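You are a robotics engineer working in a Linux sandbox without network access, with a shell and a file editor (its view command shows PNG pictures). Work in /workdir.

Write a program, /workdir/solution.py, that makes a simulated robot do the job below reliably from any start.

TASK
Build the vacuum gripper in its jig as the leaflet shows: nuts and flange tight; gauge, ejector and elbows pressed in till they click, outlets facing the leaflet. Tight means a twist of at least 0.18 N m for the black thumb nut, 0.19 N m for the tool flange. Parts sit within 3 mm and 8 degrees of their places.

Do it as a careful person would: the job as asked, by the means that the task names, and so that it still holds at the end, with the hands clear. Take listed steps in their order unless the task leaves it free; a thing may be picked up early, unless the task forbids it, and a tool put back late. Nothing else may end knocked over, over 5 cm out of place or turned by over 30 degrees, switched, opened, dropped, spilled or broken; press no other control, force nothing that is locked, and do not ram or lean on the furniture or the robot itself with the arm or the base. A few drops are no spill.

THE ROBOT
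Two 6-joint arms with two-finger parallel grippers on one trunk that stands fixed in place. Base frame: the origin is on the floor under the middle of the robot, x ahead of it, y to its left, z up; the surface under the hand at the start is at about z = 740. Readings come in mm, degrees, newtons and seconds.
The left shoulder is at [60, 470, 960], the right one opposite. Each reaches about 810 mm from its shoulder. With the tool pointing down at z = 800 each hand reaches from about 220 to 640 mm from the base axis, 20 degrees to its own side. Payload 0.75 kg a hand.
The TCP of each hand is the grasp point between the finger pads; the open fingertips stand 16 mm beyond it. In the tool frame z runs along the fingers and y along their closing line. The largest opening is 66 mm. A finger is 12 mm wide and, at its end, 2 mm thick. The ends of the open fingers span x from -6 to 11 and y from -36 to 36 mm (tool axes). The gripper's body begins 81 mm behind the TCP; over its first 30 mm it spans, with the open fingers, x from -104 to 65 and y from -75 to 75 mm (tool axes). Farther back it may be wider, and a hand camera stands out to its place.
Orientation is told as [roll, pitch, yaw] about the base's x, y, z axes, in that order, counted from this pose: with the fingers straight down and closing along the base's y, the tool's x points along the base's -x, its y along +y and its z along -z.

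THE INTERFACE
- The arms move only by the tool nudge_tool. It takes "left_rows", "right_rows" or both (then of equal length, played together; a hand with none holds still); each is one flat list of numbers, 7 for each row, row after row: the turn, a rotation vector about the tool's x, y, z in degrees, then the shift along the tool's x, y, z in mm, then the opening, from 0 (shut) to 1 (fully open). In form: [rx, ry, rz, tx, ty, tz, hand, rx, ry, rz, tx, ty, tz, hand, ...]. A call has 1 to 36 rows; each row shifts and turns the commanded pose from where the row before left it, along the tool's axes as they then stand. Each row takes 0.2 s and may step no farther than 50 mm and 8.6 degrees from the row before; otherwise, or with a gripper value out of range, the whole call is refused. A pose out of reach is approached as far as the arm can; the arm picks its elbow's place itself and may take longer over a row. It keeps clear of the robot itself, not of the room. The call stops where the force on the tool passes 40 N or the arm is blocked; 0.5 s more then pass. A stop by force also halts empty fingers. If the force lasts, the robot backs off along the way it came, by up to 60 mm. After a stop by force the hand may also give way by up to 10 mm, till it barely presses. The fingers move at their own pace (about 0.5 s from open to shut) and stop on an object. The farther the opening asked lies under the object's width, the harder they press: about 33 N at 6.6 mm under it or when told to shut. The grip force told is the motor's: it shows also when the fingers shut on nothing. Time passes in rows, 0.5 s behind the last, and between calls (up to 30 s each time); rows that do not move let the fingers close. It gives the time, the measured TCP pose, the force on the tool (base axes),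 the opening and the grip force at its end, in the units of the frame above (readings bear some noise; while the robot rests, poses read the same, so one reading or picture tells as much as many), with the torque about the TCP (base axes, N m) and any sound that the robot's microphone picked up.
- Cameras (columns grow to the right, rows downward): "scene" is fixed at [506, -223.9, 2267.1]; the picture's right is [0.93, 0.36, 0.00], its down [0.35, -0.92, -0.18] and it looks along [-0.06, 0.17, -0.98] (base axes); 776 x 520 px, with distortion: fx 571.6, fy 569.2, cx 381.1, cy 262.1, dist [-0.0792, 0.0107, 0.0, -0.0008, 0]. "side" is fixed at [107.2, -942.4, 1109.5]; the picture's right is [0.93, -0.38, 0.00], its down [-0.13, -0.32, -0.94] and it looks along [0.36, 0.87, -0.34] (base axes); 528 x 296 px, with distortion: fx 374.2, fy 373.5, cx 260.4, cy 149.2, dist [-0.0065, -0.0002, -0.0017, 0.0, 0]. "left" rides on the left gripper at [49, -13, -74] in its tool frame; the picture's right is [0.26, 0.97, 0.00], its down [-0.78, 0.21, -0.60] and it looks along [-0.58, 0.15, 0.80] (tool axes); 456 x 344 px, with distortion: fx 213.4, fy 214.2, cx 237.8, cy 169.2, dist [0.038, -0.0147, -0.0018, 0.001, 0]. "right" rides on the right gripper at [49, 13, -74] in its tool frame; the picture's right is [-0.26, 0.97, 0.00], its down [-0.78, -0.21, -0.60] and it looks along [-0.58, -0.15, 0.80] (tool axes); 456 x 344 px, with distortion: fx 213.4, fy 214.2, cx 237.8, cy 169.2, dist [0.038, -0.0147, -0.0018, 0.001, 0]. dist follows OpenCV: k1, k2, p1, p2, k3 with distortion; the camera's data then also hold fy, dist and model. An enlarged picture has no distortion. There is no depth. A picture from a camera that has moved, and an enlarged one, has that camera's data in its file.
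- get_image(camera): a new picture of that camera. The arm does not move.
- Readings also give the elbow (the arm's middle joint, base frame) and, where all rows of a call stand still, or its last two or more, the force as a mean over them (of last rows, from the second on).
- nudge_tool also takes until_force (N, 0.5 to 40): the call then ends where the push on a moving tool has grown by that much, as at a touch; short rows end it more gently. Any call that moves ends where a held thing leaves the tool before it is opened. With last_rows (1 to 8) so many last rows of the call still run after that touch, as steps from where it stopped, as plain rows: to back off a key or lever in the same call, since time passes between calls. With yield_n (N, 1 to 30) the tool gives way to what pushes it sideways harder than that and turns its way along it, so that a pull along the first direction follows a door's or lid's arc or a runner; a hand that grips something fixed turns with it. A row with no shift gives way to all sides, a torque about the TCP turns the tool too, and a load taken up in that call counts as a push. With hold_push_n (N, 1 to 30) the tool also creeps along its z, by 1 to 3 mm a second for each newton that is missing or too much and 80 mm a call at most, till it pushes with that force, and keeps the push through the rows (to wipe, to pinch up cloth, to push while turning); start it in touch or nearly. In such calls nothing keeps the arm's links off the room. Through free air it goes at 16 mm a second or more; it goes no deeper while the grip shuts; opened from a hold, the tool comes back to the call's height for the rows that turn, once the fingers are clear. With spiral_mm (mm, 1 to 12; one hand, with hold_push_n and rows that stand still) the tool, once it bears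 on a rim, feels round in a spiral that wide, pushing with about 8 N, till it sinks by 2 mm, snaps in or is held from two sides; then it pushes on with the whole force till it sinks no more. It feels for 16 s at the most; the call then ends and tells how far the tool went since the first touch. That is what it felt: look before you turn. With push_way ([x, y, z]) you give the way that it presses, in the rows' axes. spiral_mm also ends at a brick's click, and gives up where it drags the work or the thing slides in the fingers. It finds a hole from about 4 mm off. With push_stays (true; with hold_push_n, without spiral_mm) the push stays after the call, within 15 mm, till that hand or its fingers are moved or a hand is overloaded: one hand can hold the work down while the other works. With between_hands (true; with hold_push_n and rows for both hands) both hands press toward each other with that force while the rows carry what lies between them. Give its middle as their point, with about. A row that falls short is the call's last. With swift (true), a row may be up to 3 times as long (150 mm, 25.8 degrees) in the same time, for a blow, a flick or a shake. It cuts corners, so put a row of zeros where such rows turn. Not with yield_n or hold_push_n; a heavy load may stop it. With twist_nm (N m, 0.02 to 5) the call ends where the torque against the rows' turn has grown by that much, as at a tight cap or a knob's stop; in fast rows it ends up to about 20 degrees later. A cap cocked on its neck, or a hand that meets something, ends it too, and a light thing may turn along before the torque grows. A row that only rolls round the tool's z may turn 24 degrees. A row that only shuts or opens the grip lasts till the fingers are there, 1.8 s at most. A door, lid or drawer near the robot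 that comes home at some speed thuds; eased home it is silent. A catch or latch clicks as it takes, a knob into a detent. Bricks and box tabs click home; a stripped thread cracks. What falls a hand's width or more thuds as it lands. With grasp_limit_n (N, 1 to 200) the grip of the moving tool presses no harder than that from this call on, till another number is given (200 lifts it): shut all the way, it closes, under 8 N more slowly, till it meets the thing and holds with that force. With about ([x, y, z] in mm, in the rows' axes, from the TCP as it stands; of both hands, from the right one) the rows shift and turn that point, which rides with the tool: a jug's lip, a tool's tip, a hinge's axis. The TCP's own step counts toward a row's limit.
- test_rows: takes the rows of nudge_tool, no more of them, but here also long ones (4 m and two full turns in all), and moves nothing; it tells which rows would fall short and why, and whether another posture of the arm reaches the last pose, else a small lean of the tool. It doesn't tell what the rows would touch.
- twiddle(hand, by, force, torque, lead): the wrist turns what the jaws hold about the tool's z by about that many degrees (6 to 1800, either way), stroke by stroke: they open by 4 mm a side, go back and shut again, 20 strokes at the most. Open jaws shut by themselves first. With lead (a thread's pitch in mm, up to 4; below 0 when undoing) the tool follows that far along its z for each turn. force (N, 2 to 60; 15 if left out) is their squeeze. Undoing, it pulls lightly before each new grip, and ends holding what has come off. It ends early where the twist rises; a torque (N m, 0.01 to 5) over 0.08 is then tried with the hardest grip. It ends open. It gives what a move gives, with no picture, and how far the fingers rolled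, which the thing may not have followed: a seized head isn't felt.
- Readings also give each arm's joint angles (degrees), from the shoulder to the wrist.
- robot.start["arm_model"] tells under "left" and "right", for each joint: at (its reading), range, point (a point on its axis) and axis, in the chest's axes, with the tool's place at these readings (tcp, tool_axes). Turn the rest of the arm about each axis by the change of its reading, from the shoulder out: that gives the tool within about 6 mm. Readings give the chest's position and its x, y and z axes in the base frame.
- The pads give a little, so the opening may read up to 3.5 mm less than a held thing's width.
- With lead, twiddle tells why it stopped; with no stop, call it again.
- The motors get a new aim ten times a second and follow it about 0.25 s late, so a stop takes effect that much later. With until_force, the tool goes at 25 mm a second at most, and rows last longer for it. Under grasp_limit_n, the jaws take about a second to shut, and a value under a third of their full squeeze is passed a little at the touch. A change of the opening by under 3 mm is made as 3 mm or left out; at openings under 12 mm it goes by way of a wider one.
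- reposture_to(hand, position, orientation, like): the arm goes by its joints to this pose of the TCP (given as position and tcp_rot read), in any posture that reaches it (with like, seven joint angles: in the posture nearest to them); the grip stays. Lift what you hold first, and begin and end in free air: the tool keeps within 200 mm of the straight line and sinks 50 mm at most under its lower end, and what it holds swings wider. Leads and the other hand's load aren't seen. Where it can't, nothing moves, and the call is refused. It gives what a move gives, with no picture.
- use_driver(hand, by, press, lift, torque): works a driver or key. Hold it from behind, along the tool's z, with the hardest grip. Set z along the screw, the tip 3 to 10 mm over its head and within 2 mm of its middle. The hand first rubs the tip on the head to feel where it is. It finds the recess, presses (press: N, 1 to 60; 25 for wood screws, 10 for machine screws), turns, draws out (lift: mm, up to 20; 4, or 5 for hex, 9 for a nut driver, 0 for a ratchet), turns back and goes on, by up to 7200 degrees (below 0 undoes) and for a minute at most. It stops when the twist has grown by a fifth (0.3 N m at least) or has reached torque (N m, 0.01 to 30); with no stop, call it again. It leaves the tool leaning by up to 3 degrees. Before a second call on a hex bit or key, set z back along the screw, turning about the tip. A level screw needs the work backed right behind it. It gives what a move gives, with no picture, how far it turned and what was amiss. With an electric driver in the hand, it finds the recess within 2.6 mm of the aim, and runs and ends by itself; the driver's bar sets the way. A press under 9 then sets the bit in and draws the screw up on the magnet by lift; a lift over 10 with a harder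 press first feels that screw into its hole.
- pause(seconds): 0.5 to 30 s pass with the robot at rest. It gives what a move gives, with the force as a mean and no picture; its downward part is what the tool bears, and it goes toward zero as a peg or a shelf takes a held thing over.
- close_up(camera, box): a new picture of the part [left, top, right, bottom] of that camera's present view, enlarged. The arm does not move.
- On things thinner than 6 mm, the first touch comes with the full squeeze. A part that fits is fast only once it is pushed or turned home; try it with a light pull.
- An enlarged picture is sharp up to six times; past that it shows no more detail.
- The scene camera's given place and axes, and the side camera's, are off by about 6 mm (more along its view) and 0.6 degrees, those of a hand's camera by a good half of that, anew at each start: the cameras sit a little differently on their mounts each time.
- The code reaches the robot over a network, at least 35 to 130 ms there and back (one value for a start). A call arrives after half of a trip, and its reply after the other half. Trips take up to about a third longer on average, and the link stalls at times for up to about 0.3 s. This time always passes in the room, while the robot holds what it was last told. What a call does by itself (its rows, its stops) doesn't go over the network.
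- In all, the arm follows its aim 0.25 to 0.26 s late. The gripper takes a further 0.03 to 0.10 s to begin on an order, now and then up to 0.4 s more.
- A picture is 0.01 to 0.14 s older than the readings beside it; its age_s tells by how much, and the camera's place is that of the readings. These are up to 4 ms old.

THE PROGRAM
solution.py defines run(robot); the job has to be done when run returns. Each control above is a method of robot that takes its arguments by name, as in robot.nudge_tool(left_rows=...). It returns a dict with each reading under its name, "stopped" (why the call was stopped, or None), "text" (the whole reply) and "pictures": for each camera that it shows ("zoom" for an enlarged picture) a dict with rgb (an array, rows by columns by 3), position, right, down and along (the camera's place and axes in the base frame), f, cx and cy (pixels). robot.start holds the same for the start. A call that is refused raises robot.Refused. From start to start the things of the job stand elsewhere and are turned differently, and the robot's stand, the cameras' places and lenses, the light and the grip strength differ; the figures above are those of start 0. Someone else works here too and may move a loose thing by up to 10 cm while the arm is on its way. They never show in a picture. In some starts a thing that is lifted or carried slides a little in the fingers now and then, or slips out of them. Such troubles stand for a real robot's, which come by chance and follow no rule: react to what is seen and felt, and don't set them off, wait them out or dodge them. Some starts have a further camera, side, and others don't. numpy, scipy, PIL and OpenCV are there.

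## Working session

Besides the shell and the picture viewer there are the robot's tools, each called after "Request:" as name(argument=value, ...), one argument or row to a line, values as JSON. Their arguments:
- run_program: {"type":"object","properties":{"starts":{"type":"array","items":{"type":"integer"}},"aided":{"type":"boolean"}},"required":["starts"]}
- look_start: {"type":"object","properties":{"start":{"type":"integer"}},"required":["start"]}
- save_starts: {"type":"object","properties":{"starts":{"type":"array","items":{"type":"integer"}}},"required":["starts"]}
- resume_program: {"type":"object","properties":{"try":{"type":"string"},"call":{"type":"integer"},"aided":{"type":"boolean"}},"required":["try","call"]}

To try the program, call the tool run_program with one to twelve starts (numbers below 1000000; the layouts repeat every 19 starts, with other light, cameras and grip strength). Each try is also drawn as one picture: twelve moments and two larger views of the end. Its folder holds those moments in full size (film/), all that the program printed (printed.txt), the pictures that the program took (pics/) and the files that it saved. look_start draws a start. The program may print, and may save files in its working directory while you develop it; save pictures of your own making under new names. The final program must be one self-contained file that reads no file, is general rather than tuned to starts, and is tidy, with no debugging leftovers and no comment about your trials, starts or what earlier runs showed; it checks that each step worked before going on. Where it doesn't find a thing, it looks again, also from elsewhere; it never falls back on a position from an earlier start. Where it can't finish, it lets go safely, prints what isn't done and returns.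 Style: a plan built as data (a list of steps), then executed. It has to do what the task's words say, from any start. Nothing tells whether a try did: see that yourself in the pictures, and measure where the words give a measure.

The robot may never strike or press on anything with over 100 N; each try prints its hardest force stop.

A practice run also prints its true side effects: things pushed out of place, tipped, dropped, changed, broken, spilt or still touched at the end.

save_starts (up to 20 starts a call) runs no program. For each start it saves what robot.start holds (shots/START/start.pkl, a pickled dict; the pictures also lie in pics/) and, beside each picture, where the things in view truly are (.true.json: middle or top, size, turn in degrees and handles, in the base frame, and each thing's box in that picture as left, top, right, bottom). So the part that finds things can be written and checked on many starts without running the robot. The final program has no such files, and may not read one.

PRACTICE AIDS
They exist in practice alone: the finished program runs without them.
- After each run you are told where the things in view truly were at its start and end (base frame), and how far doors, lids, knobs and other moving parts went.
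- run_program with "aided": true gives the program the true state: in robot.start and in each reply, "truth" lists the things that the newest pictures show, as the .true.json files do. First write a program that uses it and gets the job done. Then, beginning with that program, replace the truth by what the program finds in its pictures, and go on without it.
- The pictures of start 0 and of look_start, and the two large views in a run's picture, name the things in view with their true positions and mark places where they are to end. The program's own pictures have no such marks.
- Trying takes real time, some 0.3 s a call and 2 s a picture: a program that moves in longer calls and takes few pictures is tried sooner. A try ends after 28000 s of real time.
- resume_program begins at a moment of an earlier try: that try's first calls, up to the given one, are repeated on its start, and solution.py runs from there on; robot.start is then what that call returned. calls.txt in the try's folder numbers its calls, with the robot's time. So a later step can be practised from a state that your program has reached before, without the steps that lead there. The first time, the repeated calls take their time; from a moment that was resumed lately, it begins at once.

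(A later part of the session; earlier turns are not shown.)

Request:
run_program(
  starts=[115,117,118,119,120,121,124,126,128,129,131,132],
)

```text
start 115: the program ran to its end; ended at 2785 s after 1808 calls; force stops 0; side effects: none; picture: runs/036_start115/film.png
truly, at the start (base frame, mm): suction plunger middle [309.0, -67.0, 788.0], turned 126.0 degrees; blue spring middle [290.0, 303.0, 756.0], turned -87.0 degrees; suction plunger middle [317.0, 450.0, 788.0], turned -147.0 degrees; blue spring middle [596.0, -137.0, 756.0], turned 36.0 degrees; suction plunger middle [558.0, 338.0, 788.0], turned -78.0 degrees; blue spring middle [291.0, 371.0, 756.0], turned -128.0 degrees; suction plunger middle [339.0, 108.0, 788.0], turned 83.0 degrees; blue spring middle [471.0, 44.0, 756.0], turned -178.0 degrees; vacuum bar middle [526.0, 7.0, 750.0], turned -89.0 degrees; black thumb nut middle [284.0, -260.0, 747.0], turned -87.0 degrees; black thumb nut middle [541.0, -236.0, 747.0], turned -98.0 degrees; black thumb nut middle [489.0, -565.0, 747.0], turned 73.0 degrees; black thumb nut middle [252.0, -350.0, 747.0], turned -85.0 degrees; tool flange middle [248.0, -158.0, 766.0], turned 74.0 degrees; vacuum gauge middle [338.0, -587.0, 763.0], turned 130.0 degrees; vacuum ejector middle [334.0, -326.0, 750.0], turned -54.0 degrees
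truly, at the end (base frame, mm): suction plunger middle [421.0, -95.0, 796.0], turned 180.0 degrees; blue spring middle [420.0, -4.0, 792.0], turned 66.0 degrees; suction plunger middle [421.0, -185.0, 796.0], turned -91.0 degrees; blue spring middle [420.0, -96.0, 792.0], turned -58.0 degrees; suction plunger middle [420.0, 86.0, 796.0], turned 179.0 degrees; blue spring middle [419.0, 86.0, 792.0], turned 66.0 degrees; suction plunger middle [420.0, -5.0, 796.0], turned 89.0 degrees; blue spring middle [421.0, -185.0, 792.0], turned 49.0 degrees; vacuum bar middle [420.0, -50.0, 818.0], turned -90.0 degrees; black thumb nut middle [420.0, -5.0, 835.0], turned -14.0 degrees; black thumb nut middle [421.0, -185.0, 835.0], turned -119.0 degrees; black thumb nut middle [421.0, -95.0, 835.0], turned 84.0 degrees; black thumb nut middle [420.0, 86.0, 835.0], turned 47.0 degrees; tool flange middle [420.0, -50.0, 842.0], turned 79.0 degrees; vacuum gauge middle [420.0, 41.0, 839.0], turned -52.0 degrees; vacuum ejector middle [431.0, -140.0, 836.0], turned -89.0 degrees
place the spring at -45 mm: the spring is not where it was
The vacuum gripper is built.

start 117: the program ran to its end; ended at 960 s after 712 calls; force stops 0; side effects: none; picture: runs/036_start117/film.png
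truly, at the start (base frame, mm): suction plunger middle [562.0, 332.0, 788.0], turned 174.0 degrees; blue spring middle [383.0, 433.0, 756.0], turned 44.0 degrees; suction plunger middle [285.0, 565.0, 788.0], turned 13.0 degrees; blue spring middle [417.0, 577.0, 756.0], turned -33.0 degrees; suction plunger middle [528.0, 496.0, 788.0], turned 158.0 degrees; blue spring middle [335.0, 292.0, 756.0], turned 54.0 degrees; suction plunger middle [296.0, 458.0, 788.0], turned 65.0 degrees; blue spring middle [320.0, 381.0, 756.0], turned 45.0 degrees; vacuum bar middle [574.0, 96.0, 750.0], turned -82.0 degrees; black thumb nut middle [534.0, -424.0, 747.0], turned -126.0 degrees; black thumb nut middle [313.0, 185.0, 747.0], turned 84.0 degrees; black thumb nut middle [245.0, -321.0, 747.0], turned 151.0 degrees; black thumb nut middle [425.0, -439.0, 747.0], turned 61.0 degrees; tool flange middle [279.0, -162.0, 766.0], turned 110.0 degrees; vacuum gauge middle [288.0, -234.0, 763.0], turned 91.0 degrees; vacuum ejector middle [283.0, -40.0, 750.0], turned 107.0 degrees
truly, at the end (base frame, mm): suction plunger middle [352.0, 145.0, 765.0], turned -1.0 degrees; blue spring middle [356.0, 55.0, 766.0], turned 67.0 degrees; suction plunger middle [350.0, 236.0, 765.0], turned 175.0 degrees; blue spring middle [358.0, -36.0, 765.0], turned -115.0 degrees; suction plunger middle [352.0, 54.0, 766.0], turned -171.0 degrees; blue spring middle [357.0, 145.0, 765.0], turned 30.0 degrees; suction plunger middle [354.0, -36.0, 765.0], turned 0.0 degrees; blue spring middle [355.0, 236.0, 765.0], turned 139.0 degrees; vacuum bar middle [330.0, 99.0, 762.0], turned -89.0 degrees; black thumb nut middle [534.0, -424.0, 747.0], turned -126.0 degrees; black thumb nut middle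 [314.0, 54.0, 758.0], turned 112.0 degrees; black thumb nut middle [245.0, -321.0, 747.0], turned 151.0 degrees; black thumb nut middle [425.0, -439.0, 747.0], turned 61.0 degrees; tool flange middle [279.0, -162.0, 766.0], turned 110.0 degrees; vacuum gauge middle [288.0, -234.0, 763.0], turned 91.0 degrees; vacuum ejector middle [283.0, -40.0, 750.0], turned 93.0 degrees
tighten the nut at -45 mm: the fingers missed what they were to turn
tighten the nut at -45 mm: the fingers missed what they were to turn
tighten the nut at -45 mm: the fingers missed what they were to turn
tighten the nut at -45 mm: the fingers missed what they were to turn
tighten the nut at -45 mm: the fingers missed what they were to turn
Not done: tighten the nut at -45 mm; place the nut at +45 mm; tighten the nut at +45 mm; place the nut at -135 mm; tighten the nut at -135 mm; place the nut at +135 mm; tighten the nut at +135 mm; place the flange at +0 mm; tighten the flange at +0 mm; place the gauge at +90 mm; press the gauge at +90 mm; place the ejector at -90 mm; press the ejector at -90 mm; place the elbow at +177 mm; press the elbow at +177 mm; place the elbow at -177 mm; press the elbow at -177 mm

start 118: the program ran to its end; ended at 2556 s after 1694 calls; force stops 0; side effects: none; picture: runs/036_start118/film.png
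truly, at the start (base frame, mm): suction plunger middle [510.0, 539.0, 788.0], turned 4.0 degrees; blue spring middle [510.0, 299.0, 756.0], turned 168.0 degrees; suction plunger middle [628.0, 421.0, 788.0], turned -11.0 degrees; blue spring middle [336.0, 127.0, 756.0], turned -44.0 degrees; suction plunger middle [335.0, 466.0, 788.0], turned 131.0 degrees; blue spring middle [292.0, 243.0, 756.0], turned -86.0 degrees; suction plunger middle [426.0, 394.0, 788.0], turned 38.0 degrees; blue spring middle [646.0, 320.0, 756.0], turned 173.0 degrees; vacuum bar middle [558.0, 50.0, 750.0], turned -94.0 degrees; black thumb nut middle [255.0, -308.0, 747.0], turned -56.0 degrees; black thumb nut middle [291.0, 16.0, 747.0], turned -1.0 degrees; black thumb nut middle [281.0, -76.0, 747.0], turned 14.0 degrees; black thumb nut middle [260.0, -399.0, 747.0], turned 38.0 degrees; tool flange middle [446.0, -436.0, 766.0], turned -152.0 degrees; vacuum gauge middle [339.0, -69.0, 763.0], turned -180.0 degrees; vacuum ejector middle [317.0, -331.0, 750.0], turned 51.0 degrees
truly, at the end (base frame, mm): suction plunger middle [420.0, -86.0, 796.0], turned 88.0 degrees; blue spring middle [419.0, 5.0, 792.0], turned -118.0 degrees; suction plunger middle [420.0, 5.0, 796.0], turned -92.0 degrees; blue spring middle [420.0, -85.0, 792.0], turned -158.0 degrees; suction plunger middle [419.0, 186.0, 796.0], turned 89.0 degrees; blue spring middle [420.0, 96.0, 792.0], turned -133.0 degrees; suction plunger middle [420.0, 95.0, 796.0], turned -2.0 degrees; blue spring middle [420.0, 185.0, 792.0], turned 54.0 degrees; vacuum bar middle [420.0, 50.0, 818.0], turned -90.0 degrees; black thumb nut middle [420.0, -86.0, 835.0], turned 64.0 degrees; black thumb nut middle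 [420.0, 5.0, 835.0], turned -126.0 degrees; black thumb nut middle [420.0, 95.0, 835.0], turned -36.0 degrees; black thumb nut middle [419.0, 186.0, 835.0], turned -11.0 degrees; tool flange middle [420.0, 50.0, 842.0], turned -160.0 degrees; vacuum gauge middle [420.0, 140.0, 839.0], turned 167.0 degrees; vacuum ejector middle [431.0, -41.0, 836.0], turned -91.0 degrees
tighten the nut at -45 mm: the fingers missed what they were to turn
The vacuum gripper is built.

start 119: the program ran to its end; ended at 2510 s after 1622 calls; force stops 0; side effects: none; picture: runs/036_start119/film.png
truly, at the start (base frame, mm): suction plunger middle [283.0, 239.0, 788.0], turned -52.0 degrees; blue spring middle [289.0, 323.0, 756.0], turned 27.0 degrees; suction plunger middle [383.0, 595.0, 788.0], turned 169.0 degrees; blue spring middle [359.0, 417.0, 756.0], turned 148.0 degrees; suction plunger middle [260.0, 464.0, 788.0], turned -9.0 degrees; blue spring middle [363.0, 473.0, 756.0], turned -12.0 degrees; suction plunger middle [548.0, 344.0, 788.0], turned -101.0 degrees; blue spring middle [243.0, 625.0, 756.0], turned -121.0 degrees; vacuum bar middle [440.0, 157.0, 750.0], turned 93.0 degrees; black thumb nut middle [209.0, -87.0, 747.0], turned -36.0 degrees; black thumb nut middle [539.0, -218.0, 747.0], turned -17.0 degrees; black thumb nut middle [272.0, -176.0, 747.0], turned 167.0 degrees; black thumb nut middle [203.0, -254.0, 747.0], turned -51.0 degrees; tool flange middle [225.0, 137.0, 766.0], turned 38.0 degrees; vacuum gauge middle [315.0, -77.0, 763.0], turned -79.0 degrees; vacuum ejector middle [232.0, 18.0, 750.0], turned 23.0 degrees
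truly, at the end (base frame, mm): suction plunger middle [370.0, 105.0, 796.0], turned 88.0 degrees; blue spring middle [369.0, 14.0, 792.0], turned 160.0 degrees; suction plunger middle [369.0, 14.0, 796.0], turned 88.0 degrees; blue spring middle [370.0, 196.0, 792.0], turned 115.0 degrees; suction plunger middle [370.0, 286.0, 796.0], turned 178.0 degrees; blue spring middle [370.0, 105.0, 792.0], turned -67.0 degrees; suction plunger middle [370.0, 195.0, 796.0], turned 178.0 degrees; blue spring middle [371.0, 285.0, 792.0], turned 39.0 degrees; vacuum bar middle [370.0, 150.0, 818.0], turned -90.0 degrees; black thumb nut middle [370.0, 195.0, 835.0], turned 33.0 degrees; black thumb nut middle [370.0, 105.0, 835.0], turned -136.0 degrees; black thumb nut middle [369.0, 14.0, 835.0], turned 14.0 degrees; black thumb nut middle [370.0, 286.0, 835.0], turned -145.0 degrees; tool flange middle [370.0, 150.0, 842.0], turned -176.0 degrees; vacuum gauge middle [371.0, 241.0, 839.0], turned -138.0 degrees; vacuum ejector middle [381.0, 59.0, 836.0], turned -91.0 degrees
The vacuum gripper is built.

start 120: the program ran to its end; ended at 3133 s after 2035 calls; force stops 3, the hardest at 40 N; side effects: none; picture: runs/036_start120/film.png
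truly, at the start (base frame, mm): suction plunger middle [516.0, 259.0, 788.0], turned -84.0 degrees; blue spring middle [699.0, 416.0, 756.0], turned -132.0 degrees; suction plunger middle [367.0, 87.0, 788.0], turned 24.0 degrees; blue spring middle [580.0, 370.0, 756.0], turned 107.0 degrees; suction plunger middle [395.0, -5.0, 788.0], turned -37.0 degrees; blue spring middle [406.0, 266.0, 756.0], turned 84.0 degrees; suction plunger middle [479.0, 402.0, 788.0], turned 49.0 degrees; blue spring middle [496.0, 332.0, 756.0], turned 102.0 degrees; vacuum bar middle [586.0, 55.0, 750.0], turned -90.0 degrees; black thumb nut middle [288.0, -310.0, 747.0], turned 111.0 degrees; black thumb nut middle [693.0, -379.0, 747.0], turned -130.0 degrees; black thumb nut middle [379.0, -387.0, 747.0], turned -90.0 degrees; black thumb nut middle [389.0, -484.0, 747.0], turned 42.0 degrees; tool flange middle [480.0, -503.0, 766.0], turned 159.0 degrees; vacuum gauge middle [719.0, -457.0, 763.0], turned 3.0 degrees; vacuum ejector middle [336.0, -215.0, 750.0], turned 132.0 degrees
truly, at the end (base frame, mm): suction plunger middle [470.0, 45.0, 796.0], turned -1.0 degrees; blue spring middle [469.0, 135.0, 792.0], turned 64.0 degrees; suction plunger middle [469.0, -136.0, 796.0], turned 89.0 degrees; blue spring middle [470.0, -45.0, 792.0], turned 125.0 degrees; suction plunger middle [469.0, -45.0, 796.0], turned -1.0 degrees; blue spring middle [469.0, -136.0, 792.0], turned 157.0 degrees; suction plunger middle [470.0, 136.0, 796.0], turned -2.0 degrees; blue spring middle [469.0, 45.0, 792.0], turned 112.0 degrees; vacuum bar middle [470.0, 0.0, 818.0], turned -90.0 degrees; black thumb nut middle [470.0, 45.0, 835.0], turned 44.0 degrees; black thumb nut middle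 [470.0, 136.0, 835.0], turned -40.0 degrees; black thumb nut middle [469.0, -136.0, 835.0], turned 64.0 degrees; black thumb nut middle [469.0, -45.0, 835.0], turned -171.0 degrees; tool flange middle [470.0, 0.0, 842.0], turned -52.0 degrees; vacuum gauge middle [470.0, 90.0, 839.0], turned 33.0 degrees; vacuum ejector middle [480.0, -91.0, 836.0], turned -91.0 degrees
place the bar at +0 mm: the hand met something
place the bar at +0 mm: the hand met something
place the bar at +0 mm: the hand met something
place the elbow at -177 mm: the elbow is not held as planned
The vacuum gripper is built.

start 121: the program ran to its end; ended at 2568 s after 1706 calls; force stops 1, the hardest at 40 N; side effects: none; picture: runs/036_start121/film.png
truly, at the start (base frame, mm): suction plunger middle [550.0, 300.0, 788.0], turned 47.0 degrees; blue spring middle [536.0, 568.0, 756.0], turned -165.0 degrees; suction plunger middle [461.0, 492.0, 788.0], turned 77.0 degrees; blue spring middle [265.0, 203.0, 756.0], turned -1.0 degrees; suction plunger middle [311.0, 404.0, 788.0], turned -102.0 degrees; blue spring middle [399.0, 320.0, 756.0], turned 12.0 degrees; suction plunger middle [460.0, 412.0, 788.0], turned 79.0 degrees; blue spring middle [641.0, 405.0, 756.0], turned 176.0 degrees; vacuum bar middle [578.0, 46.0, 750.0], turned -92.0 degrees; black thumb nut middle [326.0, 91.0, 747.0], turned -21.0 degrees; black thumb nut middle [246.0, -53.0, 747.0], turned 55.0 degrees; black thumb nut middle [316.0, -421.0, 747.0], turned 53.0 degrees; black thumb nut middle [658.0, -232.0, 747.0], turned 92.0 degrees; tool flange middle [411.0, -436.0, 766.0], turned -84.0 degrees; vacuum gauge middle [252.0, -321.0, 763.0], turned 42.0 degrees; vacuum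 ejector middle [634.0, -344.0, 750.0], turned -139.0 degrees
truly, at the end (base frame, mm): suction plunger middle [419.0, -86.0, 796.0], turned 88.0 degrees; blue spring middle [419.0, 4.0, 792.0], turned -115.0 degrees; suction plunger middle [419.0, 5.0, 796.0], turned 89.0 degrees; blue spring middle [420.0, 96.0, 792.0], turned 89.0 degrees; suction plunger middle [421.0, 186.0, 796.0], turned -92.0 degrees; blue spring middle [420.0, -86.0, 792.0], turned 69.0 degrees; suction plunger middle [420.0, 95.0, 796.0], turned -1.0 degrees; blue spring middle [421.0, 186.0, 792.0], turned -92.0 degrees; vacuum bar middle [420.0, 50.0, 818.0], turned -90.0 degrees; black thumb nut middle [419.0, 5.0, 835.0], turned -112.0 degrees; black thumb nut middle [420.0, 95.0, 835.0], turned -144.0 degrees; black thumb nut middle [419.0, -86.0, 835.0], turned -102.0 degrees; black thumb nut middle [421.0, 186.0, 835.0], turned 89.0 degrees; tool flange middle [420.0, 50.0, 842.0], turned 38.0 degrees; vacuum gauge middle [420.0, 140.0, 839.0], turned 173.0 degrees; vacuum ejector middle [431.0, -41.0, 836.0], turned -90.0 degrees
place the bar at +0 mm: the hand met something
The vacuum gripper is built.

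start 124: the program ran to its end; ended at 2570 s after 1654 calls; force stops 1, the hardest at 40 N; side effects: none; picture: runs/036_start124/film.png
truly, at the start (base frame, mm): suction plunger middle [417.0, 275.0, 788.0], turned -126.0 degrees; blue spring middle [227.0, 216.0, 756.0], turned -129.0 degrees; suction plunger middle [369.0, 350.0, 788.0], turned 85.0 degrees; blue spring middle [281.0, 183.0, 756.0], turned -114.0 degrees; suction plunger middle [609.0, 236.0, 788.0], turned 117.0 degrees; blue spring middle [243.0, 329.0, 756.0], turned 113.0 degrees; suction plunger middle [510.0, 394.0, 788.0], turned 140.0 degrees; blue spring middle [362.0, 516.0, 756.0], turned 140.0 degrees; vacuum bar middle [494.0, 25.0, 750.0], turned -105.0 degrees; black thumb nut middle [304.0, -495.0, 747.0], turned 43.0 degrees; black thumb nut middle [603.0, -310.0, 747.0], turned -78.0 degrees; black thumb nut middle [262.0, -171.0, 747.0], turned 84.0 degrees; black thumb nut middle [226.0, -364.0, 747.0], turned -9.0 degrees; tool flange middle [253.0, -294.0, 766.0], turned 165.0 degrees; vacuum gauge middle [511.0, -513.0, 763.0], turned 161.0 degrees; vacuum ejector middle [242.0, -56.0, 750.0], turned 77.0 degrees
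truly, at the end (base frame, mm): suction plunger middle [370.0, -45.0, 796.0], turned -91.0 degrees; blue spring middle [370.0, 45.0, 792.0], turned 6.0 degrees; suction plunger middle [370.0, 45.0, 796.0], turned -2.0 degrees; blue spring middle [369.0, -46.0, 792.0], turned -5.0 degrees; suction plunger middle [371.0, 136.0, 796.0], turned 89.0 degrees; blue spring middle [371.0, 136.0, 792.0], turned -123.0 degrees; suction plunger middle [370.0, -136.0, 796.0], turned 178.0 degrees; blue spring middle [370.0, -135.0, 792.0], turned 5.0 degrees; vacuum bar middle [370.0, 0.0, 818.0], turned -91.0 degrees; black thumb nut middle [370.0, 45.0, 835.0], turned -160.0 degrees; black thumb nut middle [370.0, -45.0, 835.0], turned 10.0 degrees; black thumb nut middle [370.0, -136.0, 835.0], turned 122.0 degrees; black thumb nut middle [371.0, 136.0, 835.0], turned -94.0 degrees; tool flange middle [370.0, 0.0, 842.0], turned -83.0 degrees; vacuum gauge middle [371.0, 91.0, 839.0], turned 113.0 degrees; vacuum ejector middle [380.0, -90.0, 836.0], turned -90.0 degrees
place the spring at +135 mm: the spring is not held as planned
place the bar at +0 mm: the hand met something
The vacuum gripper is built.

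start 126: the program ran to its end; ended at 2673 s after 1826 calls; force stops 0; side effects: none; picture: runs/036_start126/film.png
truly, at the start (base frame, mm): suction plunger middle [302.0, 297.0, 788.0], turned -177.0 degrees; blue spring middle [341.0, 452.0, 756.0], turned -82.0 degrees; suction plunger middle [321.0, 584.0, 788.0], turned -172.0 degrees; blue spring middle [437.0, 291.0, 756.0], turned -156.0 degrees; suction plunger middle [650.0, 333.0, 788.0], turned -179.0 degrees; blue spring middle [594.0, 296.0, 756.0], turned -153.0 degrees; suction plunger middle [526.0, 461.0, 788.0], turned -129.0 degrees; blue spring middle [277.0, 427.0, 756.0], turned -7.0 degrees; vacuum bar middle [507.0, 87.0, 750.0], turned -88.0 degrees; black thumb nut middle [320.0, 41.0, 747.0], turned -100.0 degrees; black thumb nut middle [252.0, -409.0, 747.0], turned 156.0 degrees; black thumb nut middle [313.0, -141.0, 747.0], turned 121.0 degrees; black thumb nut middle [369.0, -445.0, 747.0], turned 178.0 degrees; tool flange middle [553.0, -217.0, 766.0], turned 85.0 degrees; vacuum gauge middle [259.0, -232.0, 763.0], turned -144.0 degrees; vacuum ejector middle [330.0, -303.0, 750.0], turned 112.0 degrees
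truly, at the end (base frame, mm): suction plunger middle [419.0, 95.0, 796.0], turned 179.0 degrees; blue spring middle [420.0, 5.0, 792.0], turned -68.0 degrees; suction plunger middle [420.0, -86.0, 796.0], turned -1.0 degrees; blue spring middle [420.0, 95.0, 792.0], turned 130.0 degrees; suction plunger middle [420.0, 186.0, 796.0], turned 89.0 degrees; blue spring middle [419.0, -86.0, 792.0], turned -150.0 degrees; suction plunger middle [420.0, 5.0, 796.0], turned 179.0 degrees; blue spring middle [420.0, 185.0, 792.0], turned 66.0 degrees; vacuum bar middle [420.0, 50.0, 818.0], turned -90.0 degrees; black thumb nut middle [419.0, 95.0, 835.0], turned -38.0 degrees; black thumb nut middle [420.0, 186.0, 835.0], turned 63.0 degrees; black thumb nut middle [420.0, -86.0, 835.0], turned -128.0 degrees; black thumb nut middle [420.0, 5.0, 835.0], turned 113.0 degrees; tool flange middle [420.0, 50.0, 842.0], turned 80.0 degrees; vacuum gauge middle [420.0, 140.0, 839.0], turned -11.0 degrees; vacuum ejector middle [431.0, -41.0, 836.0], turned -91.0 degrees
The vacuum gripper is built.

start 128: the program ran to its end; ended at 2508 s after 1662 calls; force stops 0; side effects: none; picture: runs/036_start128/film.png
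truly, at the start (base frame, mm): suction plunger middle [265.0, 172.0, 788.0], turned 117.0 degrees; blue spring middle [471.0, 325.0, 756.0], turned -155.0 degrees; suction plunger middle [334.0, 437.0, 788.0], turned -166.0 degrees; blue spring middle [562.0, 360.0, 756.0], turned -15.0 degrees; suction plunger middle [508.0, 425.0, 788.0], turned 72.0 degrees; blue spring middle [346.0, 134.0, 756.0], turned -27.0 degrees; suction plunger middle [404.0, 491.0, 788.0], turned 160.0 degrees; blue spring middle [650.0, 279.0, 756.0], turned 84.0 degrees; vacuum bar middle [540.0, 25.0, 750.0], turned -76.0 degrees; black thumb nut middle [606.0, -244.0, 747.0], turned 166.0 degrees; black thumb nut middle [315.0, 59.0, 747.0], turned -105.0 degrees; black thumb nut middle [245.0, -67.0, 747.0], turned 103.0 degrees; black thumb nut middle [304.0, -268.0, 747.0], turned -179.0 degrees; tool flange middle [314.0, -327.0, 766.0], turned 170.0 degrees; vacuum gauge middle [589.0, -370.0, 763.0], turned 34.0 degrees; vacuum ejector middle [306.0, -435.0, 750.0], turned 144.0 degrees
truly, at the end (base frame, mm): suction plunger middle [419.0, 5.0, 796.0], turned 178.0 degrees; blue spring middle [420.0, 4.0, 792.0], turned -116.0 degrees; suction plunger middle [419.0, -86.0, 796.0], turned -2.0 degrees; blue spring middle [420.0, 95.0, 792.0], turned 178.0 degrees; suction plunger middle [420.0, 95.0, 796.0], turned 178.0 degrees; blue spring middle [421.0, 186.0, 792.0], turned 45.0 degrees; suction plunger middle [420.0, 186.0, 796.0], turned 88.0 degrees; blue spring middle [419.0, -86.0, 792.0], turned 113.0 degrees; vacuum bar middle [420.0, 50.0, 818.0], turned -90.0 degrees; black thumb nut middle [420.0, 186.0, 835.0], turned 26.0 degrees; black thumb nut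 middle [419.0, 5.0, 835.0], turned -126.0 degrees; black thumb nut middle [420.0, 95.0, 835.0], turned 97.0 degrees; black thumb nut middle [419.0, -86.0, 835.0], turned -149.0 degrees; tool flange middle [420.0, 50.0, 842.0], turned -54.0 degrees; vacuum gauge middle [421.0, 140.0, 839.0], turned -31.0 degrees; vacuum ejector middle [431.0, -41.0, 836.0], turned -91.0 degrees
The vacuum gripper is built.

start 129: the program ran to its end; ended at 3051 s after 1939 calls; force stops 0; side effects: none; picture: runs/036_start129/film.png
truly, at the start (base frame, mm): suction plunger middle [325.0, 408.0, 788.0], turned -158.0 degrees; blue spring middle [639.0, 340.0, 756.0], turned 172.0 degrees; suction plunger middle [450.0, 628.0, 788.0], turned 84.0 degrees; blue spring middle [566.0, 283.0, 756.0], turned -89.0 degrees; suction plunger middle [315.0, 94.0, 788.0], turned 54.0 degrees; blue spring middle [551.0, 501.0, 756.0], turned -117.0 degrees; suction plunger middle [583.0, 411.0, 788.0], turned 61.0 degrees; blue spring middle [567.0, 333.0, 756.0], turned 33.0 degrees; vacuum bar middle [628.0, 96.0, 750.0], turned -86.0 degrees; black thumb nut middle [650.0, -171.0, 747.0], turned 39.0 degrees; black thumb nut middle [321.0, -402.0, 747.0], turned -144.0 degrees; black thumb nut middle [365.0, -32.0, 747.0], turned 136.0 degrees; black thumb nut middle [360.0, -272.0, 747.0], turned 159.0 degrees; tool flange middle [659.0, -283.0, 766.0], turned 15.0 degrees; vacuum gauge middle [351.0, -99.0, 763.0], turned -138.0 degrees; vacuum ejector middle [308.0, -182.0, 750.0], turned -95.0 degrees
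truly, at the end (base frame, mm): suction plunger middle [470.0, 236.0, 796.0], turned 179.0 degrees; blue spring middle [470.0, -36.0, 792.0], turned -129.0 degrees; suction plunger middle [470.0, 145.0, 796.0], turned -1.0 degrees; blue spring middle [470.0, 236.0, 792.0], turned 7.0 degrees; suction plunger middle [470.0, 55.0, 796.0], turned -1.0 degrees; blue spring middle [470.0, 54.0, 792.0], turned -24.0 degrees; suction plunger middle [470.0, -36.0, 796.0], turned -1.0 degrees; blue spring middle [470.0, 145.0, 792.0], turned -159.0 degrees; vacuum bar middle [470.0, 101.0, 818.0], turned -90.0 degrees; black thumb nut middle [470.0, 236.0, 835.0], turned -8.0 degrees; black thumb nut middle [470.0, -36.0, 835.0], turned -39.0 degrees; black thumb nut middle [470.0, 55.0, 835.0], turned 119.0 degrees; black thumb nut middle [470.0, 145.0, 835.0], turned -132.0 degrees; tool flange middle [470.0, 101.0, 842.0], turned 70.0 degrees; vacuum gauge middle [470.0, 191.0, 839.0], turned -3.0 degrees; vacuum ejector middle [481.0, 10.0, 836.0], turned -90.0 degrees
tighten the nut at -45 mm: the fingers missed what they were to turn
tighten the nut at -45 mm: the fingers missed what they were to turn
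place the elbow at -177 mm: the elbow is not where it was
place the elbow at -177 mm: the elbow is not where it was
The vacuum gripper is built.

start 131: the program ran to its end; ended at 2412 s after 1574 calls; force stops 0; side effects: none; picture: runs/036_start131/film.png
truly, at the start (base frame, mm): suction plunger middle [333.0, 209.0, 788.0], turned 68.0 degrees; blue spring middle [229.0, -13.0, 756.0], turned 6.0 degrees; suction plunger middle [462.0, 465.0, 788.0], turned 51.0 degrees; blue spring middle [490.0, 169.0, 756.0], turned -18.0 degrees; suction plunger middle [268.0, 394.0, 788.0], turned -172.0 degrees; blue spring middle [318.0, 275.0, 756.0], turned 114.0 degrees; suction plunger middle [242.0, 163.0, 788.0], turned -119.0 degrees; blue spring middle [493.0, 262.0, 756.0], turned 117.0 degrees; vacuum bar middle [523.0, -82.0, 750.0], turned -83.0 degrees; black thumb nut middle [442.0, -6.0, 747.0], turned -38.0 degrees; black thumb nut middle [227.0, -237.0, 747.0], turned -9.0 degrees; black thumb nut middle [292.0, -151.0, 747.0], turned -43.0 degrees; black thumb nut middle [540.0, -366.0, 747.0], turned -173.0 degrees; tool flange middle [253.0, -315.0, 766.0], turned 0.0 degrees; vacuum gauge middle [214.0, -150.0, 763.0], turned -6.0 degrees; vacuum ejector middle [238.0, -502.0, 750.0], turned 58.0 degrees
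truly, at the end (base frame, mm): suction plunger middle [369.0, -186.0, 796.0], turned 179.0 degrees; blue spring middle [370.0, -96.0, 792.0], turned -72.0 degrees; suction plunger middle [370.0, -95.0, 796.0], turned 89.0 degrees; blue spring middle [370.0, -186.0, 792.0], turned 178.0 degrees; suction plunger middle [370.0, 86.0, 796.0], turned 88.0 degrees; blue spring middle [370.0, 85.0, 792.0], turned 98.0 degrees; suction plunger middle [370.0, -5.0, 796.0], turned -2.0 degrees; blue spring middle [370.0, -5.0, 792.0], turned -130.0 degrees; vacuum bar middle [370.0, -50.0, 818.0], turned -90.0 degrees; black thumb nut middle [370.0, 86.0, 835.0], turned -91.0 degrees; black thumb nut middle [369.0, -186.0, 835.0], turned -40.0 degrees; black thumb nut middle [370.0, -5.0, 835.0], turned 39.0 degrees; black thumb nut middle [370.0, -95.0, 835.0], turned -164.0 degrees; tool flange middle [370.0, -50.0, 842.0], turned -129.0 degrees; vacuum gauge middle [371.0, 40.0, 839.0], turned -95.0 degrees; vacuum ejector middle [381.0, -141.0, 836.0], turned -90.0 degrees
The vacuum gripper is built.

start 132: the program ran to its end; ended at 2618 s after 1706 calls; force stops 0; side effects: none; picture: runs/036_start132/film.png
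truly, at the start (base frame, mm): suction plunger middle [290.0, 47.0, 788.0], turned -87.0 degrees; blue spring middle [600.0, -27.0, 756.0], turned -90.0 degrees; suction plunger middle [335.0, 178.0, 788.0], turned 148.0 degrees; blue spring middle [244.0, 144.0, 756.0], turned 158.0 degrees; suction plunger middle [590.0, 416.0, 788.0], turned -134.0 degrees; blue spring middle [476.0, 95.0, 756.0], turned 99.0 degrees; suction plunger middle [447.0, 346.0, 788.0], turned -32.0 degrees; blue spring middle [467.0, 162.0, 756.0], turned 14.0 degrees; vacuum bar middle [546.0, -1.0, 750.0], turned -88.0 degrees; black thumb nut middle [247.0, -494.0, 747.0], turned 158.0 degrees; black thumb nut middle [629.0, -499.0, 747.0], turned 64.0 degrees; black thumb nut middle [302.0, -427.0, 747.0], turned -168.0 degrees; black thumb nut middle [251.0, -331.0, 747.0], turned -149.0 degrees; tool flange middle [294.0, -42.0, 766.0], turned 163.0 degrees; vacuum gauge middle [544.0, -462.0, 763.0], turned -1.0 degrees; vacuum ejector middle [325.0, -230.0, 750.0], turned -115.0 degrees
truly, at the end (base frame, mm): suction plunger middle [420.0, -95.0, 796.0], turned -91.0 degrees; blue spring middle [421.0, -185.0, 792.0], turned -64.0 degrees; suction plunger middle [421.0, -186.0, 796.0], turned 179.0 degrees; blue spring middle [420.0, -95.0, 792.0], turned 114.0 degrees; suction plunger middle [420.0, 86.0, 796.0], turned -1.0 degrees; blue spring middle [420.0, 85.0, 792.0], turned -52.0 degrees; suction plunger middle [420.0, -5.0, 796.0], turned 179.0 degrees; blue spring middle [421.0, -5.0, 792.0], turned 123.0 degrees; vacuum bar middle [420.0, -50.0, 818.0], turned -90.0 degrees; black thumb nut middle [420.0, 86.0, 835.0], turned 35.0 degrees; black thumb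 nut middle [420.0, -95.0, 835.0], turned 60.0 degrees; black thumb nut middle [420.0, -5.0, 835.0], turned 99.0 degrees; black thumb nut middle [421.0, -186.0, 835.0], turned 40.0 degrees; tool flange middle [420.0, -50.0, 842.0], turned -68.0 degrees; vacuum gauge middle [420.0, 40.0, 839.0], turned -32.0 degrees; vacuum ejector middle [432.0, -141.0, 836.0], turned -90.0 degrees
The vacuum gripper is built.
```

```bash
cd /workdir; awk '/STEP 11 /,/STEP 13 /' runs/036_start117/out.txt | cut -c1-420 | head -40; for s in 118 129; do echo == $s; awk '/STEP 12 /,/STEP 13 /' runs/036_start$s/out.txt | grep -v survey| cut -c1-420; done
```

```text
STEP 11 place the nut at -45 mm  call 489 t 527 real 521 cpu 28
  hop c489 nut left g0 lean 0/0 from [312. 180.   0.] to [418.  50.  97.] yaw 179
    #56 measure nut 0.80 n251 [-0.1  0.7  1.6 -0.1  0.1 -0. ]
    lower c497 n4 reach_for left -0.6 [ 0.7 -1.2  0.6 -0.2 -0.4  0. ] F[-2.2  1.2  3.5] M[0.08 0.05 0.05] w42.0
    #57 inspect nut 0.67 n233 [ 1.8  0.5 -0.1 -0.1 -0.7 -0.1]
    #58 inspect nut 0.70 n233 [ 2.   0.6  0.2 -0.3 -1.3 -0.7]
    #59 inspect nut 0.68 n232 [ 0.   0.   0.1 -0.   0.  -0.1]
    held [-0.6  0.1 -1.2  0.4  0.7 -0.4] w26.6
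    #60 inspect nut 0.65 n234 [ 0.3  0.   0.4 -0.2 -0.6 -0.1]
    #61 inspect nut 0.68 n232 [ 0.3  0.   0.5 -0.5 -0.8 -0.7]
    #62 inspect nut 0.68 n231 [ 0.  -0.   0.  -0.1 -0.  -0.1]
    held [-0.9  0.1 -0.9  0.6  1.3 -0.5] w26.6
    #63 locate work 0.94 n214 [-0.3 -0.8  0.5  0.2  0.  -0. ]
    lower c520 n11 insert left 3.4 [-1.1 -0.3 -3.4  0.   0.2  0.2] F[-0.4  2.4  8.2] M[0.26 0.05 0.01] w26.6
    #64 locate work 0.95 n249 [-0.5 -0.6  0.3  0.2  0.1  0.2]
    #65 examine nut 0.87 n261 [ 1.5  0.3  1.8 -0.7 -0.8 -0. ]
STEP 12 tighten the nut at -45 mm  call 525 t 566 real 564 cpu 29
    #66 locate work 0.96 n114 [-0.5 -0.6  1.1 -0.5  0.8 -0.1]
    [590 nudge_tool] stopped in row 13 (left hand): the held thing left the tool; the commanded pose is now the measured one
    screw left 0 325.0 total 2269 325:0.16 325:0.16 325:0.10 325:0.12 325:0.13 324:0.11 320s:-0.08 0.09 0.03 0.11 0.12 0.10 0.09 0.08 0.12
!!! tighten the nut at -45 mm: the fingers missed what they were to turn ['perform', 'tighten', 'run'] call 608
  survey c621 jig(418,94) hol(436,-252) lea(774,44) gau(285,-236) fla(276,-163) elb(599,-184/90) nut(528,-426) elb(503,-380/90) nut(419,-440) nut(241,-322) eje(281,-43/89)
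    #67 locate work 0.15 n111 [-3.7  1.6  1.8  0.1  0.1 -0.3]
    screw left 0 325.0 total 0 
!!! tighten the nut at -45 mm: the fingers missed what they were to turn ['perform', 'tighten', 'run'] call 636
  survey c649 jig(418,94) hol(436,-252) lea(774,44) gau(285,-236) fla(276,-163) elb(599,-184/90) nut(528,-426) elb(503,-380/90) nut(419,-440) nut(241,-322) eje(281,-43/89)
    #68 locate work 0.14 n113 [-4.4 -1.1  0.2  0.   0.1 -0.7]
    screw left 0 325.0 total 0 
!!! tighten the nut at -45 mm: the fingers missed what they were to turn ['perform', 'tighten', 'run'] call 658
  survey c671 jig(418,94) hol(436,-252) lea(774,44) gau(285,-236) fla(276,-163) elb(599,-184/90) nut(528,-426) elb(503,-380/90) nut(419,-440) nut(241,-322) eje(281,-43/89)
    #69 locate work 0.13 n107 [-2.9 -1.5 -0.1  0.  -0.  -0.3]
    screw left 0 325.0 total 0 
!!! tighten the nut at -45 mm: the fingers missed what they were to turn ['perform', 'tighten', 'run'] call 682
  survey c695 jig(418,94) hol(436,-252) lea(774,44) gau(285,-236) fla(276,-163) elb(599,-184/90) nut(528,-426) elb(503,-380/90) nut(419,-440) nut(241,-322) eje(281,-43/90)
    #70 locate work 0.13 n124 [-4.2  0.2 -1.5  0.1 -0.1 -0.2]
    screw left 0 325.0 total 0 
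!!! tighten the nut at -45 mm: the fingers missed what they were to turn ['perform', 'tighten', 'run'] call 708
!!! Not done: tighten the nut at -45 mm; place the nut at +45 mm; tighten the nut at +45 mm; place the nut at -135 mm; tighten the nut at -135 mm; place the nut at +135 mm; tighten the nut at +135 mm; place the flange at +0 mm; tighten the flange at +0 mm; place the gauge at +90 mm; press the gauge at +90 mm; place the ejector at -90 mm; press the ejector at -90 mm; place the elbow at +177 mm; press the elbow at +177
STEP 29 stand back  call 708 t 945 real 959 cpu 54
END call 712 t 960 real 965
== 118
STEP 12 tighten the nut at -45 mm  call 598 t 680 real 667 cpu 32
    #67 locate work 0.97 n147 [ 0.5 -0.7  1.1 -0.5 -0.3 -0.2]
    [628 nudge_tool] stopped in row 4 (left hand): the torque grew by the amount asked; the commanded pose is now the measured one
    screw left 12 185.0 total 1083 184:0.08 185:0.10 12s:-0.11 0.07 0.06 0.07 -0.01 -0.02 0.09 0.06 0.05 148:0.13 185:0.10 184:0.11 185:0.13
!!! tighten the nut at -45 mm: the fingers missed what they were to turn ['perform', 'tighten', 'run'] call 678
    #68 locate work 0.96 n127 [0.4 0.5 1.4 0.3 0.2 0.1]
    [764 nudge_tool] stopped in row 12 (left hand): the torque grew by the amount asked; the commanded pose is now the measured one
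    screw left 12 185.0 total 1162 185:0.09 184:0.07 184:0.14 185:0.10 184:0.05 185:0.15 55s:-0.21 0.36 0.40 0.43
    #69 locate work 0.97 n155 [-0.8 -0.1  1.5  0.   0.1 -0.6]
    #70 examine nut 0.85 n259 [-0.2  0.5  1.1  0.4  0.4 -0. ]
STEP 13 place the nut at +45 mm  call 772 t 1048 real 1061 cpu 39
== 129
STEP 12 tighten the nut at -45 mm  call 588 t 661 real 642 cpu 31
    #68 locate work 0.95 n148 [-0.9 -0.6  0.7 -0.4 -0.4 -0.1]
    screw left 12 190.0 total 758 190:0.09 189:0.07 189:0.05 190:0.11
!!! tighten the nut at -45 mm: the fingers missed what they were to turn ['perform', 'tighten', 'run'] call 643
    #69 locate work 0.94 n147 [-0.  -0.   1.1 -0.   0.   0.3]
    screw left 12 190.0 total 189 189:0.04
!!! tighten the nut at -45 mm: the fingers missed what they were to turn ['perform', 'tighten', 'run'] call 678
    #70 locate work 0.95 n142 [-0.7  0.2  0.9  0.  -0.1  0.2]
    [756 nudge_tool] stopped in row 27 (left hand): the torque grew by the amount asked; the commanded pose is now the measured one
    screw left 12 190.0 total 1260 189:0.03 190:0.08 190:0.03 189:0.07 189:0.09 189:0.08 124s:-0.28 0.34 0.44
    #71 locate work 0.95 n150 [-0.7 -0.5  1.1  0.6 -0.6 -0.3]
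    #72 examine nut 0.79 n272 [-0.8  0.4  1.5  0.1  0.7  0. ]
STEP 13 place the nut at +45 mm  call 763 t 1056 real 1057 cpu 42
```

```bash
cd /workdir; for s in 120 121 124; do echo == $s; awk '/STEP 10 /,/STEP 11 /' runs/036_start$s/out.txt | grep -v "survey\|#"| cut -c1-260; done; cat dev/tr.py
```

```text
== 120
STEP 10 place the bar at +0 mm  call 512 t 621 real 591 cpu 28
  hop c512 bar left g43 lean 25/25 from [588.  52.  -0.] to [473.  -3.  68.] yaw 0
    lower c522 n6 reach_for left -0.4 [ 0.6  0.2  0.4  0.1 -0.1 -0. ] F[-4.8  2.6  2.9] M[0.   0.02 0.08] w55.8
    held [ 0.5 -0.2 -1.4 -0.7 -3.3 -1. ] w40.9
    [526 nudge_tool] stopped in row 3 (left hand): the force on the tool passed its limit at 40 N (the readings are from after the stop); the commanded pose is now the measured one
!!! place the bar at +0 mm: the hand met something ['bring', 'travel', 'move'] call 526
    [529 nudge_tool] stopped in row 3 (left hand): the force on the tool passed its limit at 40 N (the readings are from after the stop); the commanded pose is now the measured one
!!! place the bar at +0 mm: the hand met something ['put_away', 'travel', 'move'] call 529
    [532 nudge_tool] stopped in row 3 (left hand): the force on the tool passed its limit at 40 N (the readings are from after the stop); the commanded pose is now the measured one
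!!! place the bar at +0 mm: the hand met something ['put_away', 'travel', 'move'] call 532
    lower c555 n19 set_down left 6.6 [-0.  -0.1 -6.6 -0.2  0.3 -0.1] F[-4.   2.  14.3] M[ 0.01 -0.04  0.17] w40.7
  hop c572 bar left g4 lean 22/22 from [358. 268.  -0.] to [473.  -3.  68.] yaw 0
    lower c583 n6 reach_for left -1.6 [ 3.1 -2.   1.6 -0.4 -0.5  0.1] F[-5.   4.3  3.3] M[ 0.13  0.02 -0.06] w53.6
    held [ 0.2 -0.7 -0.4  0.2 -0.1 -0. ] w40.0
    held [ 0.3 -0.6 -0.4  0.2 -0.3 -0. ] w40.0
    lower c611 n14 insert left 21.3 [ -0.9   0.7 -21.3   1.1  -0.2   0.3] F[-0.9 -0.5  5.6] M[-0.02 -0.02  0.23] w40.0
    held [ 0.2 -0.3 -0.4  1.4 -0.2  0.1] w40.0
    lower c626 n10 insert left 21.4 [ -0.5   0.6 -21.4   0.2   0.1  -0.1] F[-2.7  3.8  5.4] M[0.2  0.07 0.05] w40.0
    held [ 0.2 -0.2 -0.4  1.6 -0.1  0.1] w40.0
    lower c643 n10 insert left 21.5 [ -2.3   1.4 -21.5   0.3   0.    0. ] F[ 6.6 -2.7  6.5] M[ 0.17  0.18 -0.15] w40.0
    held [ 0.2 -0.2 -0.3  1.9 -0.   0.1] w40.0
    lower c665 n16 insert left 3.4 [-0.8  1.2 -3.4 -0.1  0.2 -0.2] F[ 2.8 -0.4  8.2] M[ 0.29  0.28 -0.06] w40.0
STEP 11 place the nut at -45 mm  call 670 t 800 real 817 cpu 43
== 121
STEP 10 place the bar at +0 mm  call 487 t 566 real 550 cpu 35
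  hop c487 bar left g20 lean 25/25 from [571.  49.   0.] to [413.  54.  68.] yaw 0
    lower c504 n8 reach_for left -1.2 [ 0.5  0.7  1.2 -0.1  0.2 -0.2] F[-8.1  5.   1.9] M[0.04 0.   0.05] w55.5
    held [ 1.7  0.1 -1.7 -0.8 -6.2 -0.4] w40.4
    [508 nudge_tool] stopped in row 5 (left hand): the force on the tool passed its limit at 40 N (the readings are from after the stop); the commanded pose is now the measured one
!!! place the bar at +0 mm: the hand met something ['bring', 'travel', 'move'] call 508
    lower c538 n27 set_down left 6.3 [-1.   1.  -6.3  1.1 -0.2  0.2] F[-1.7  1.5  5.7] M[-0.02  0.32 -0.09] w40.1
  hop c555 bar left g11 lean 22/22 from [550.  89.   0.] to [413.  54.  68.] yaw 0
    lower c567 n6 reach_for left -0.2 [ 0.6  0.1  0.2 -0.1 -0.  -0.1] F[11.6 -7.2 -4.4] M[-0.02 -0.08  0.08] w53.1
    held [-0.4 -0.3  0.5 -0.7  0.2 -0.3] w39.9
    held [-0.3 -0.5  0.3 -0.7 -0.1 -0. ] w39.9
    lower c597 n21 insert left 2.3 [-0.5  1.5 -2.3  0.5  0.1 -0. ] F[-0.5  1.5  9.8] M[0.16 0.13 0.11] w39.9
STEP 11 place the nut at -45 mm  call 602 t 688 real 691 cpu 47
== 124
STEP 10 place the bar at +0 mm  call 521 t 633 real 607 cpu 39
  hop c521 bar right g3 lean 22/22 from [502.  40.   0.] to [378.  14.  68.] yaw 0
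    lower c536 n6 reach_for left -1.4 [1.5 1.  1.4 0.4 0.  0. ] F[-8.8 -8.4  2.3] M[ 0.   -0.01 -0.07] w54.1
    held [-0.4  0.5  1.   0.7  0.5  0.1] w39.8
    [541 nudge_tool] stopped in row 3 (right hand): the force on the tool passed its limit at 40 N (the readings are from after the stop); the commanded pose is now the measured one
!!! place the bar at +0 mm: the hand met something ['bring', 'travel', 'move'] call 541
    lower c572 n28 set_down left 5.2 [-0.6 -1.3 -5.2  0.3  0.   0.2] F[-8.8 -9.5  6.7] M[ 0.29  0.14 -0.09] w39.8
  hop c589 bar right g12 lean 22/22 from [486.   2.   0.] to [378.  14.  68.] yaw 0
    lower c600 n6 reach_for left -0.8 [ 1.3  0.4  0.8  0.2 -0.2 -0.1] F[-8.6 -8.5  3.1] M[-0.1   0.08 -0.03] w54.9
    held [ 0.2 -0.2  0.3  0.6  0.4 -0.2] w39.8
    held [ 0.2 -0.2  0.3  0.6  0.5 -0.2] w39.8
    lower c635 n19 insert left 3.6 [-0.5 -0.9 -3.6  0.1  0.5  0.2] F[ 0.2 -2.9  8.3] M[-0.32  0.28  0.21] w39.8
STEP 11 place the nut at -45 mm  call 640 t 767 real 748 cpu 49
import sys,glob,pickle,numpy as np
np.set_printoptions(precision=1,suppress=True,linewidth=200)
d=glob.glob('/workdir/runs/%s*'%sys.argv[1])[0];tr=pickle.load(open(d+'/trace.pkl','rb'))
for a in sys.argv[2:]:
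    lo,hi=map(int,a.split('-'));print('--',a)
    for t in tr:
        if lo<=t[0]<=hi:
            T=t[7] if t[7] is not None else t[6]
            print(t[0],t[3][:6],T[:3,3],'ax',np.degrees(T[:2,2]),'F',t[8][:3],'dq',t[4])
```

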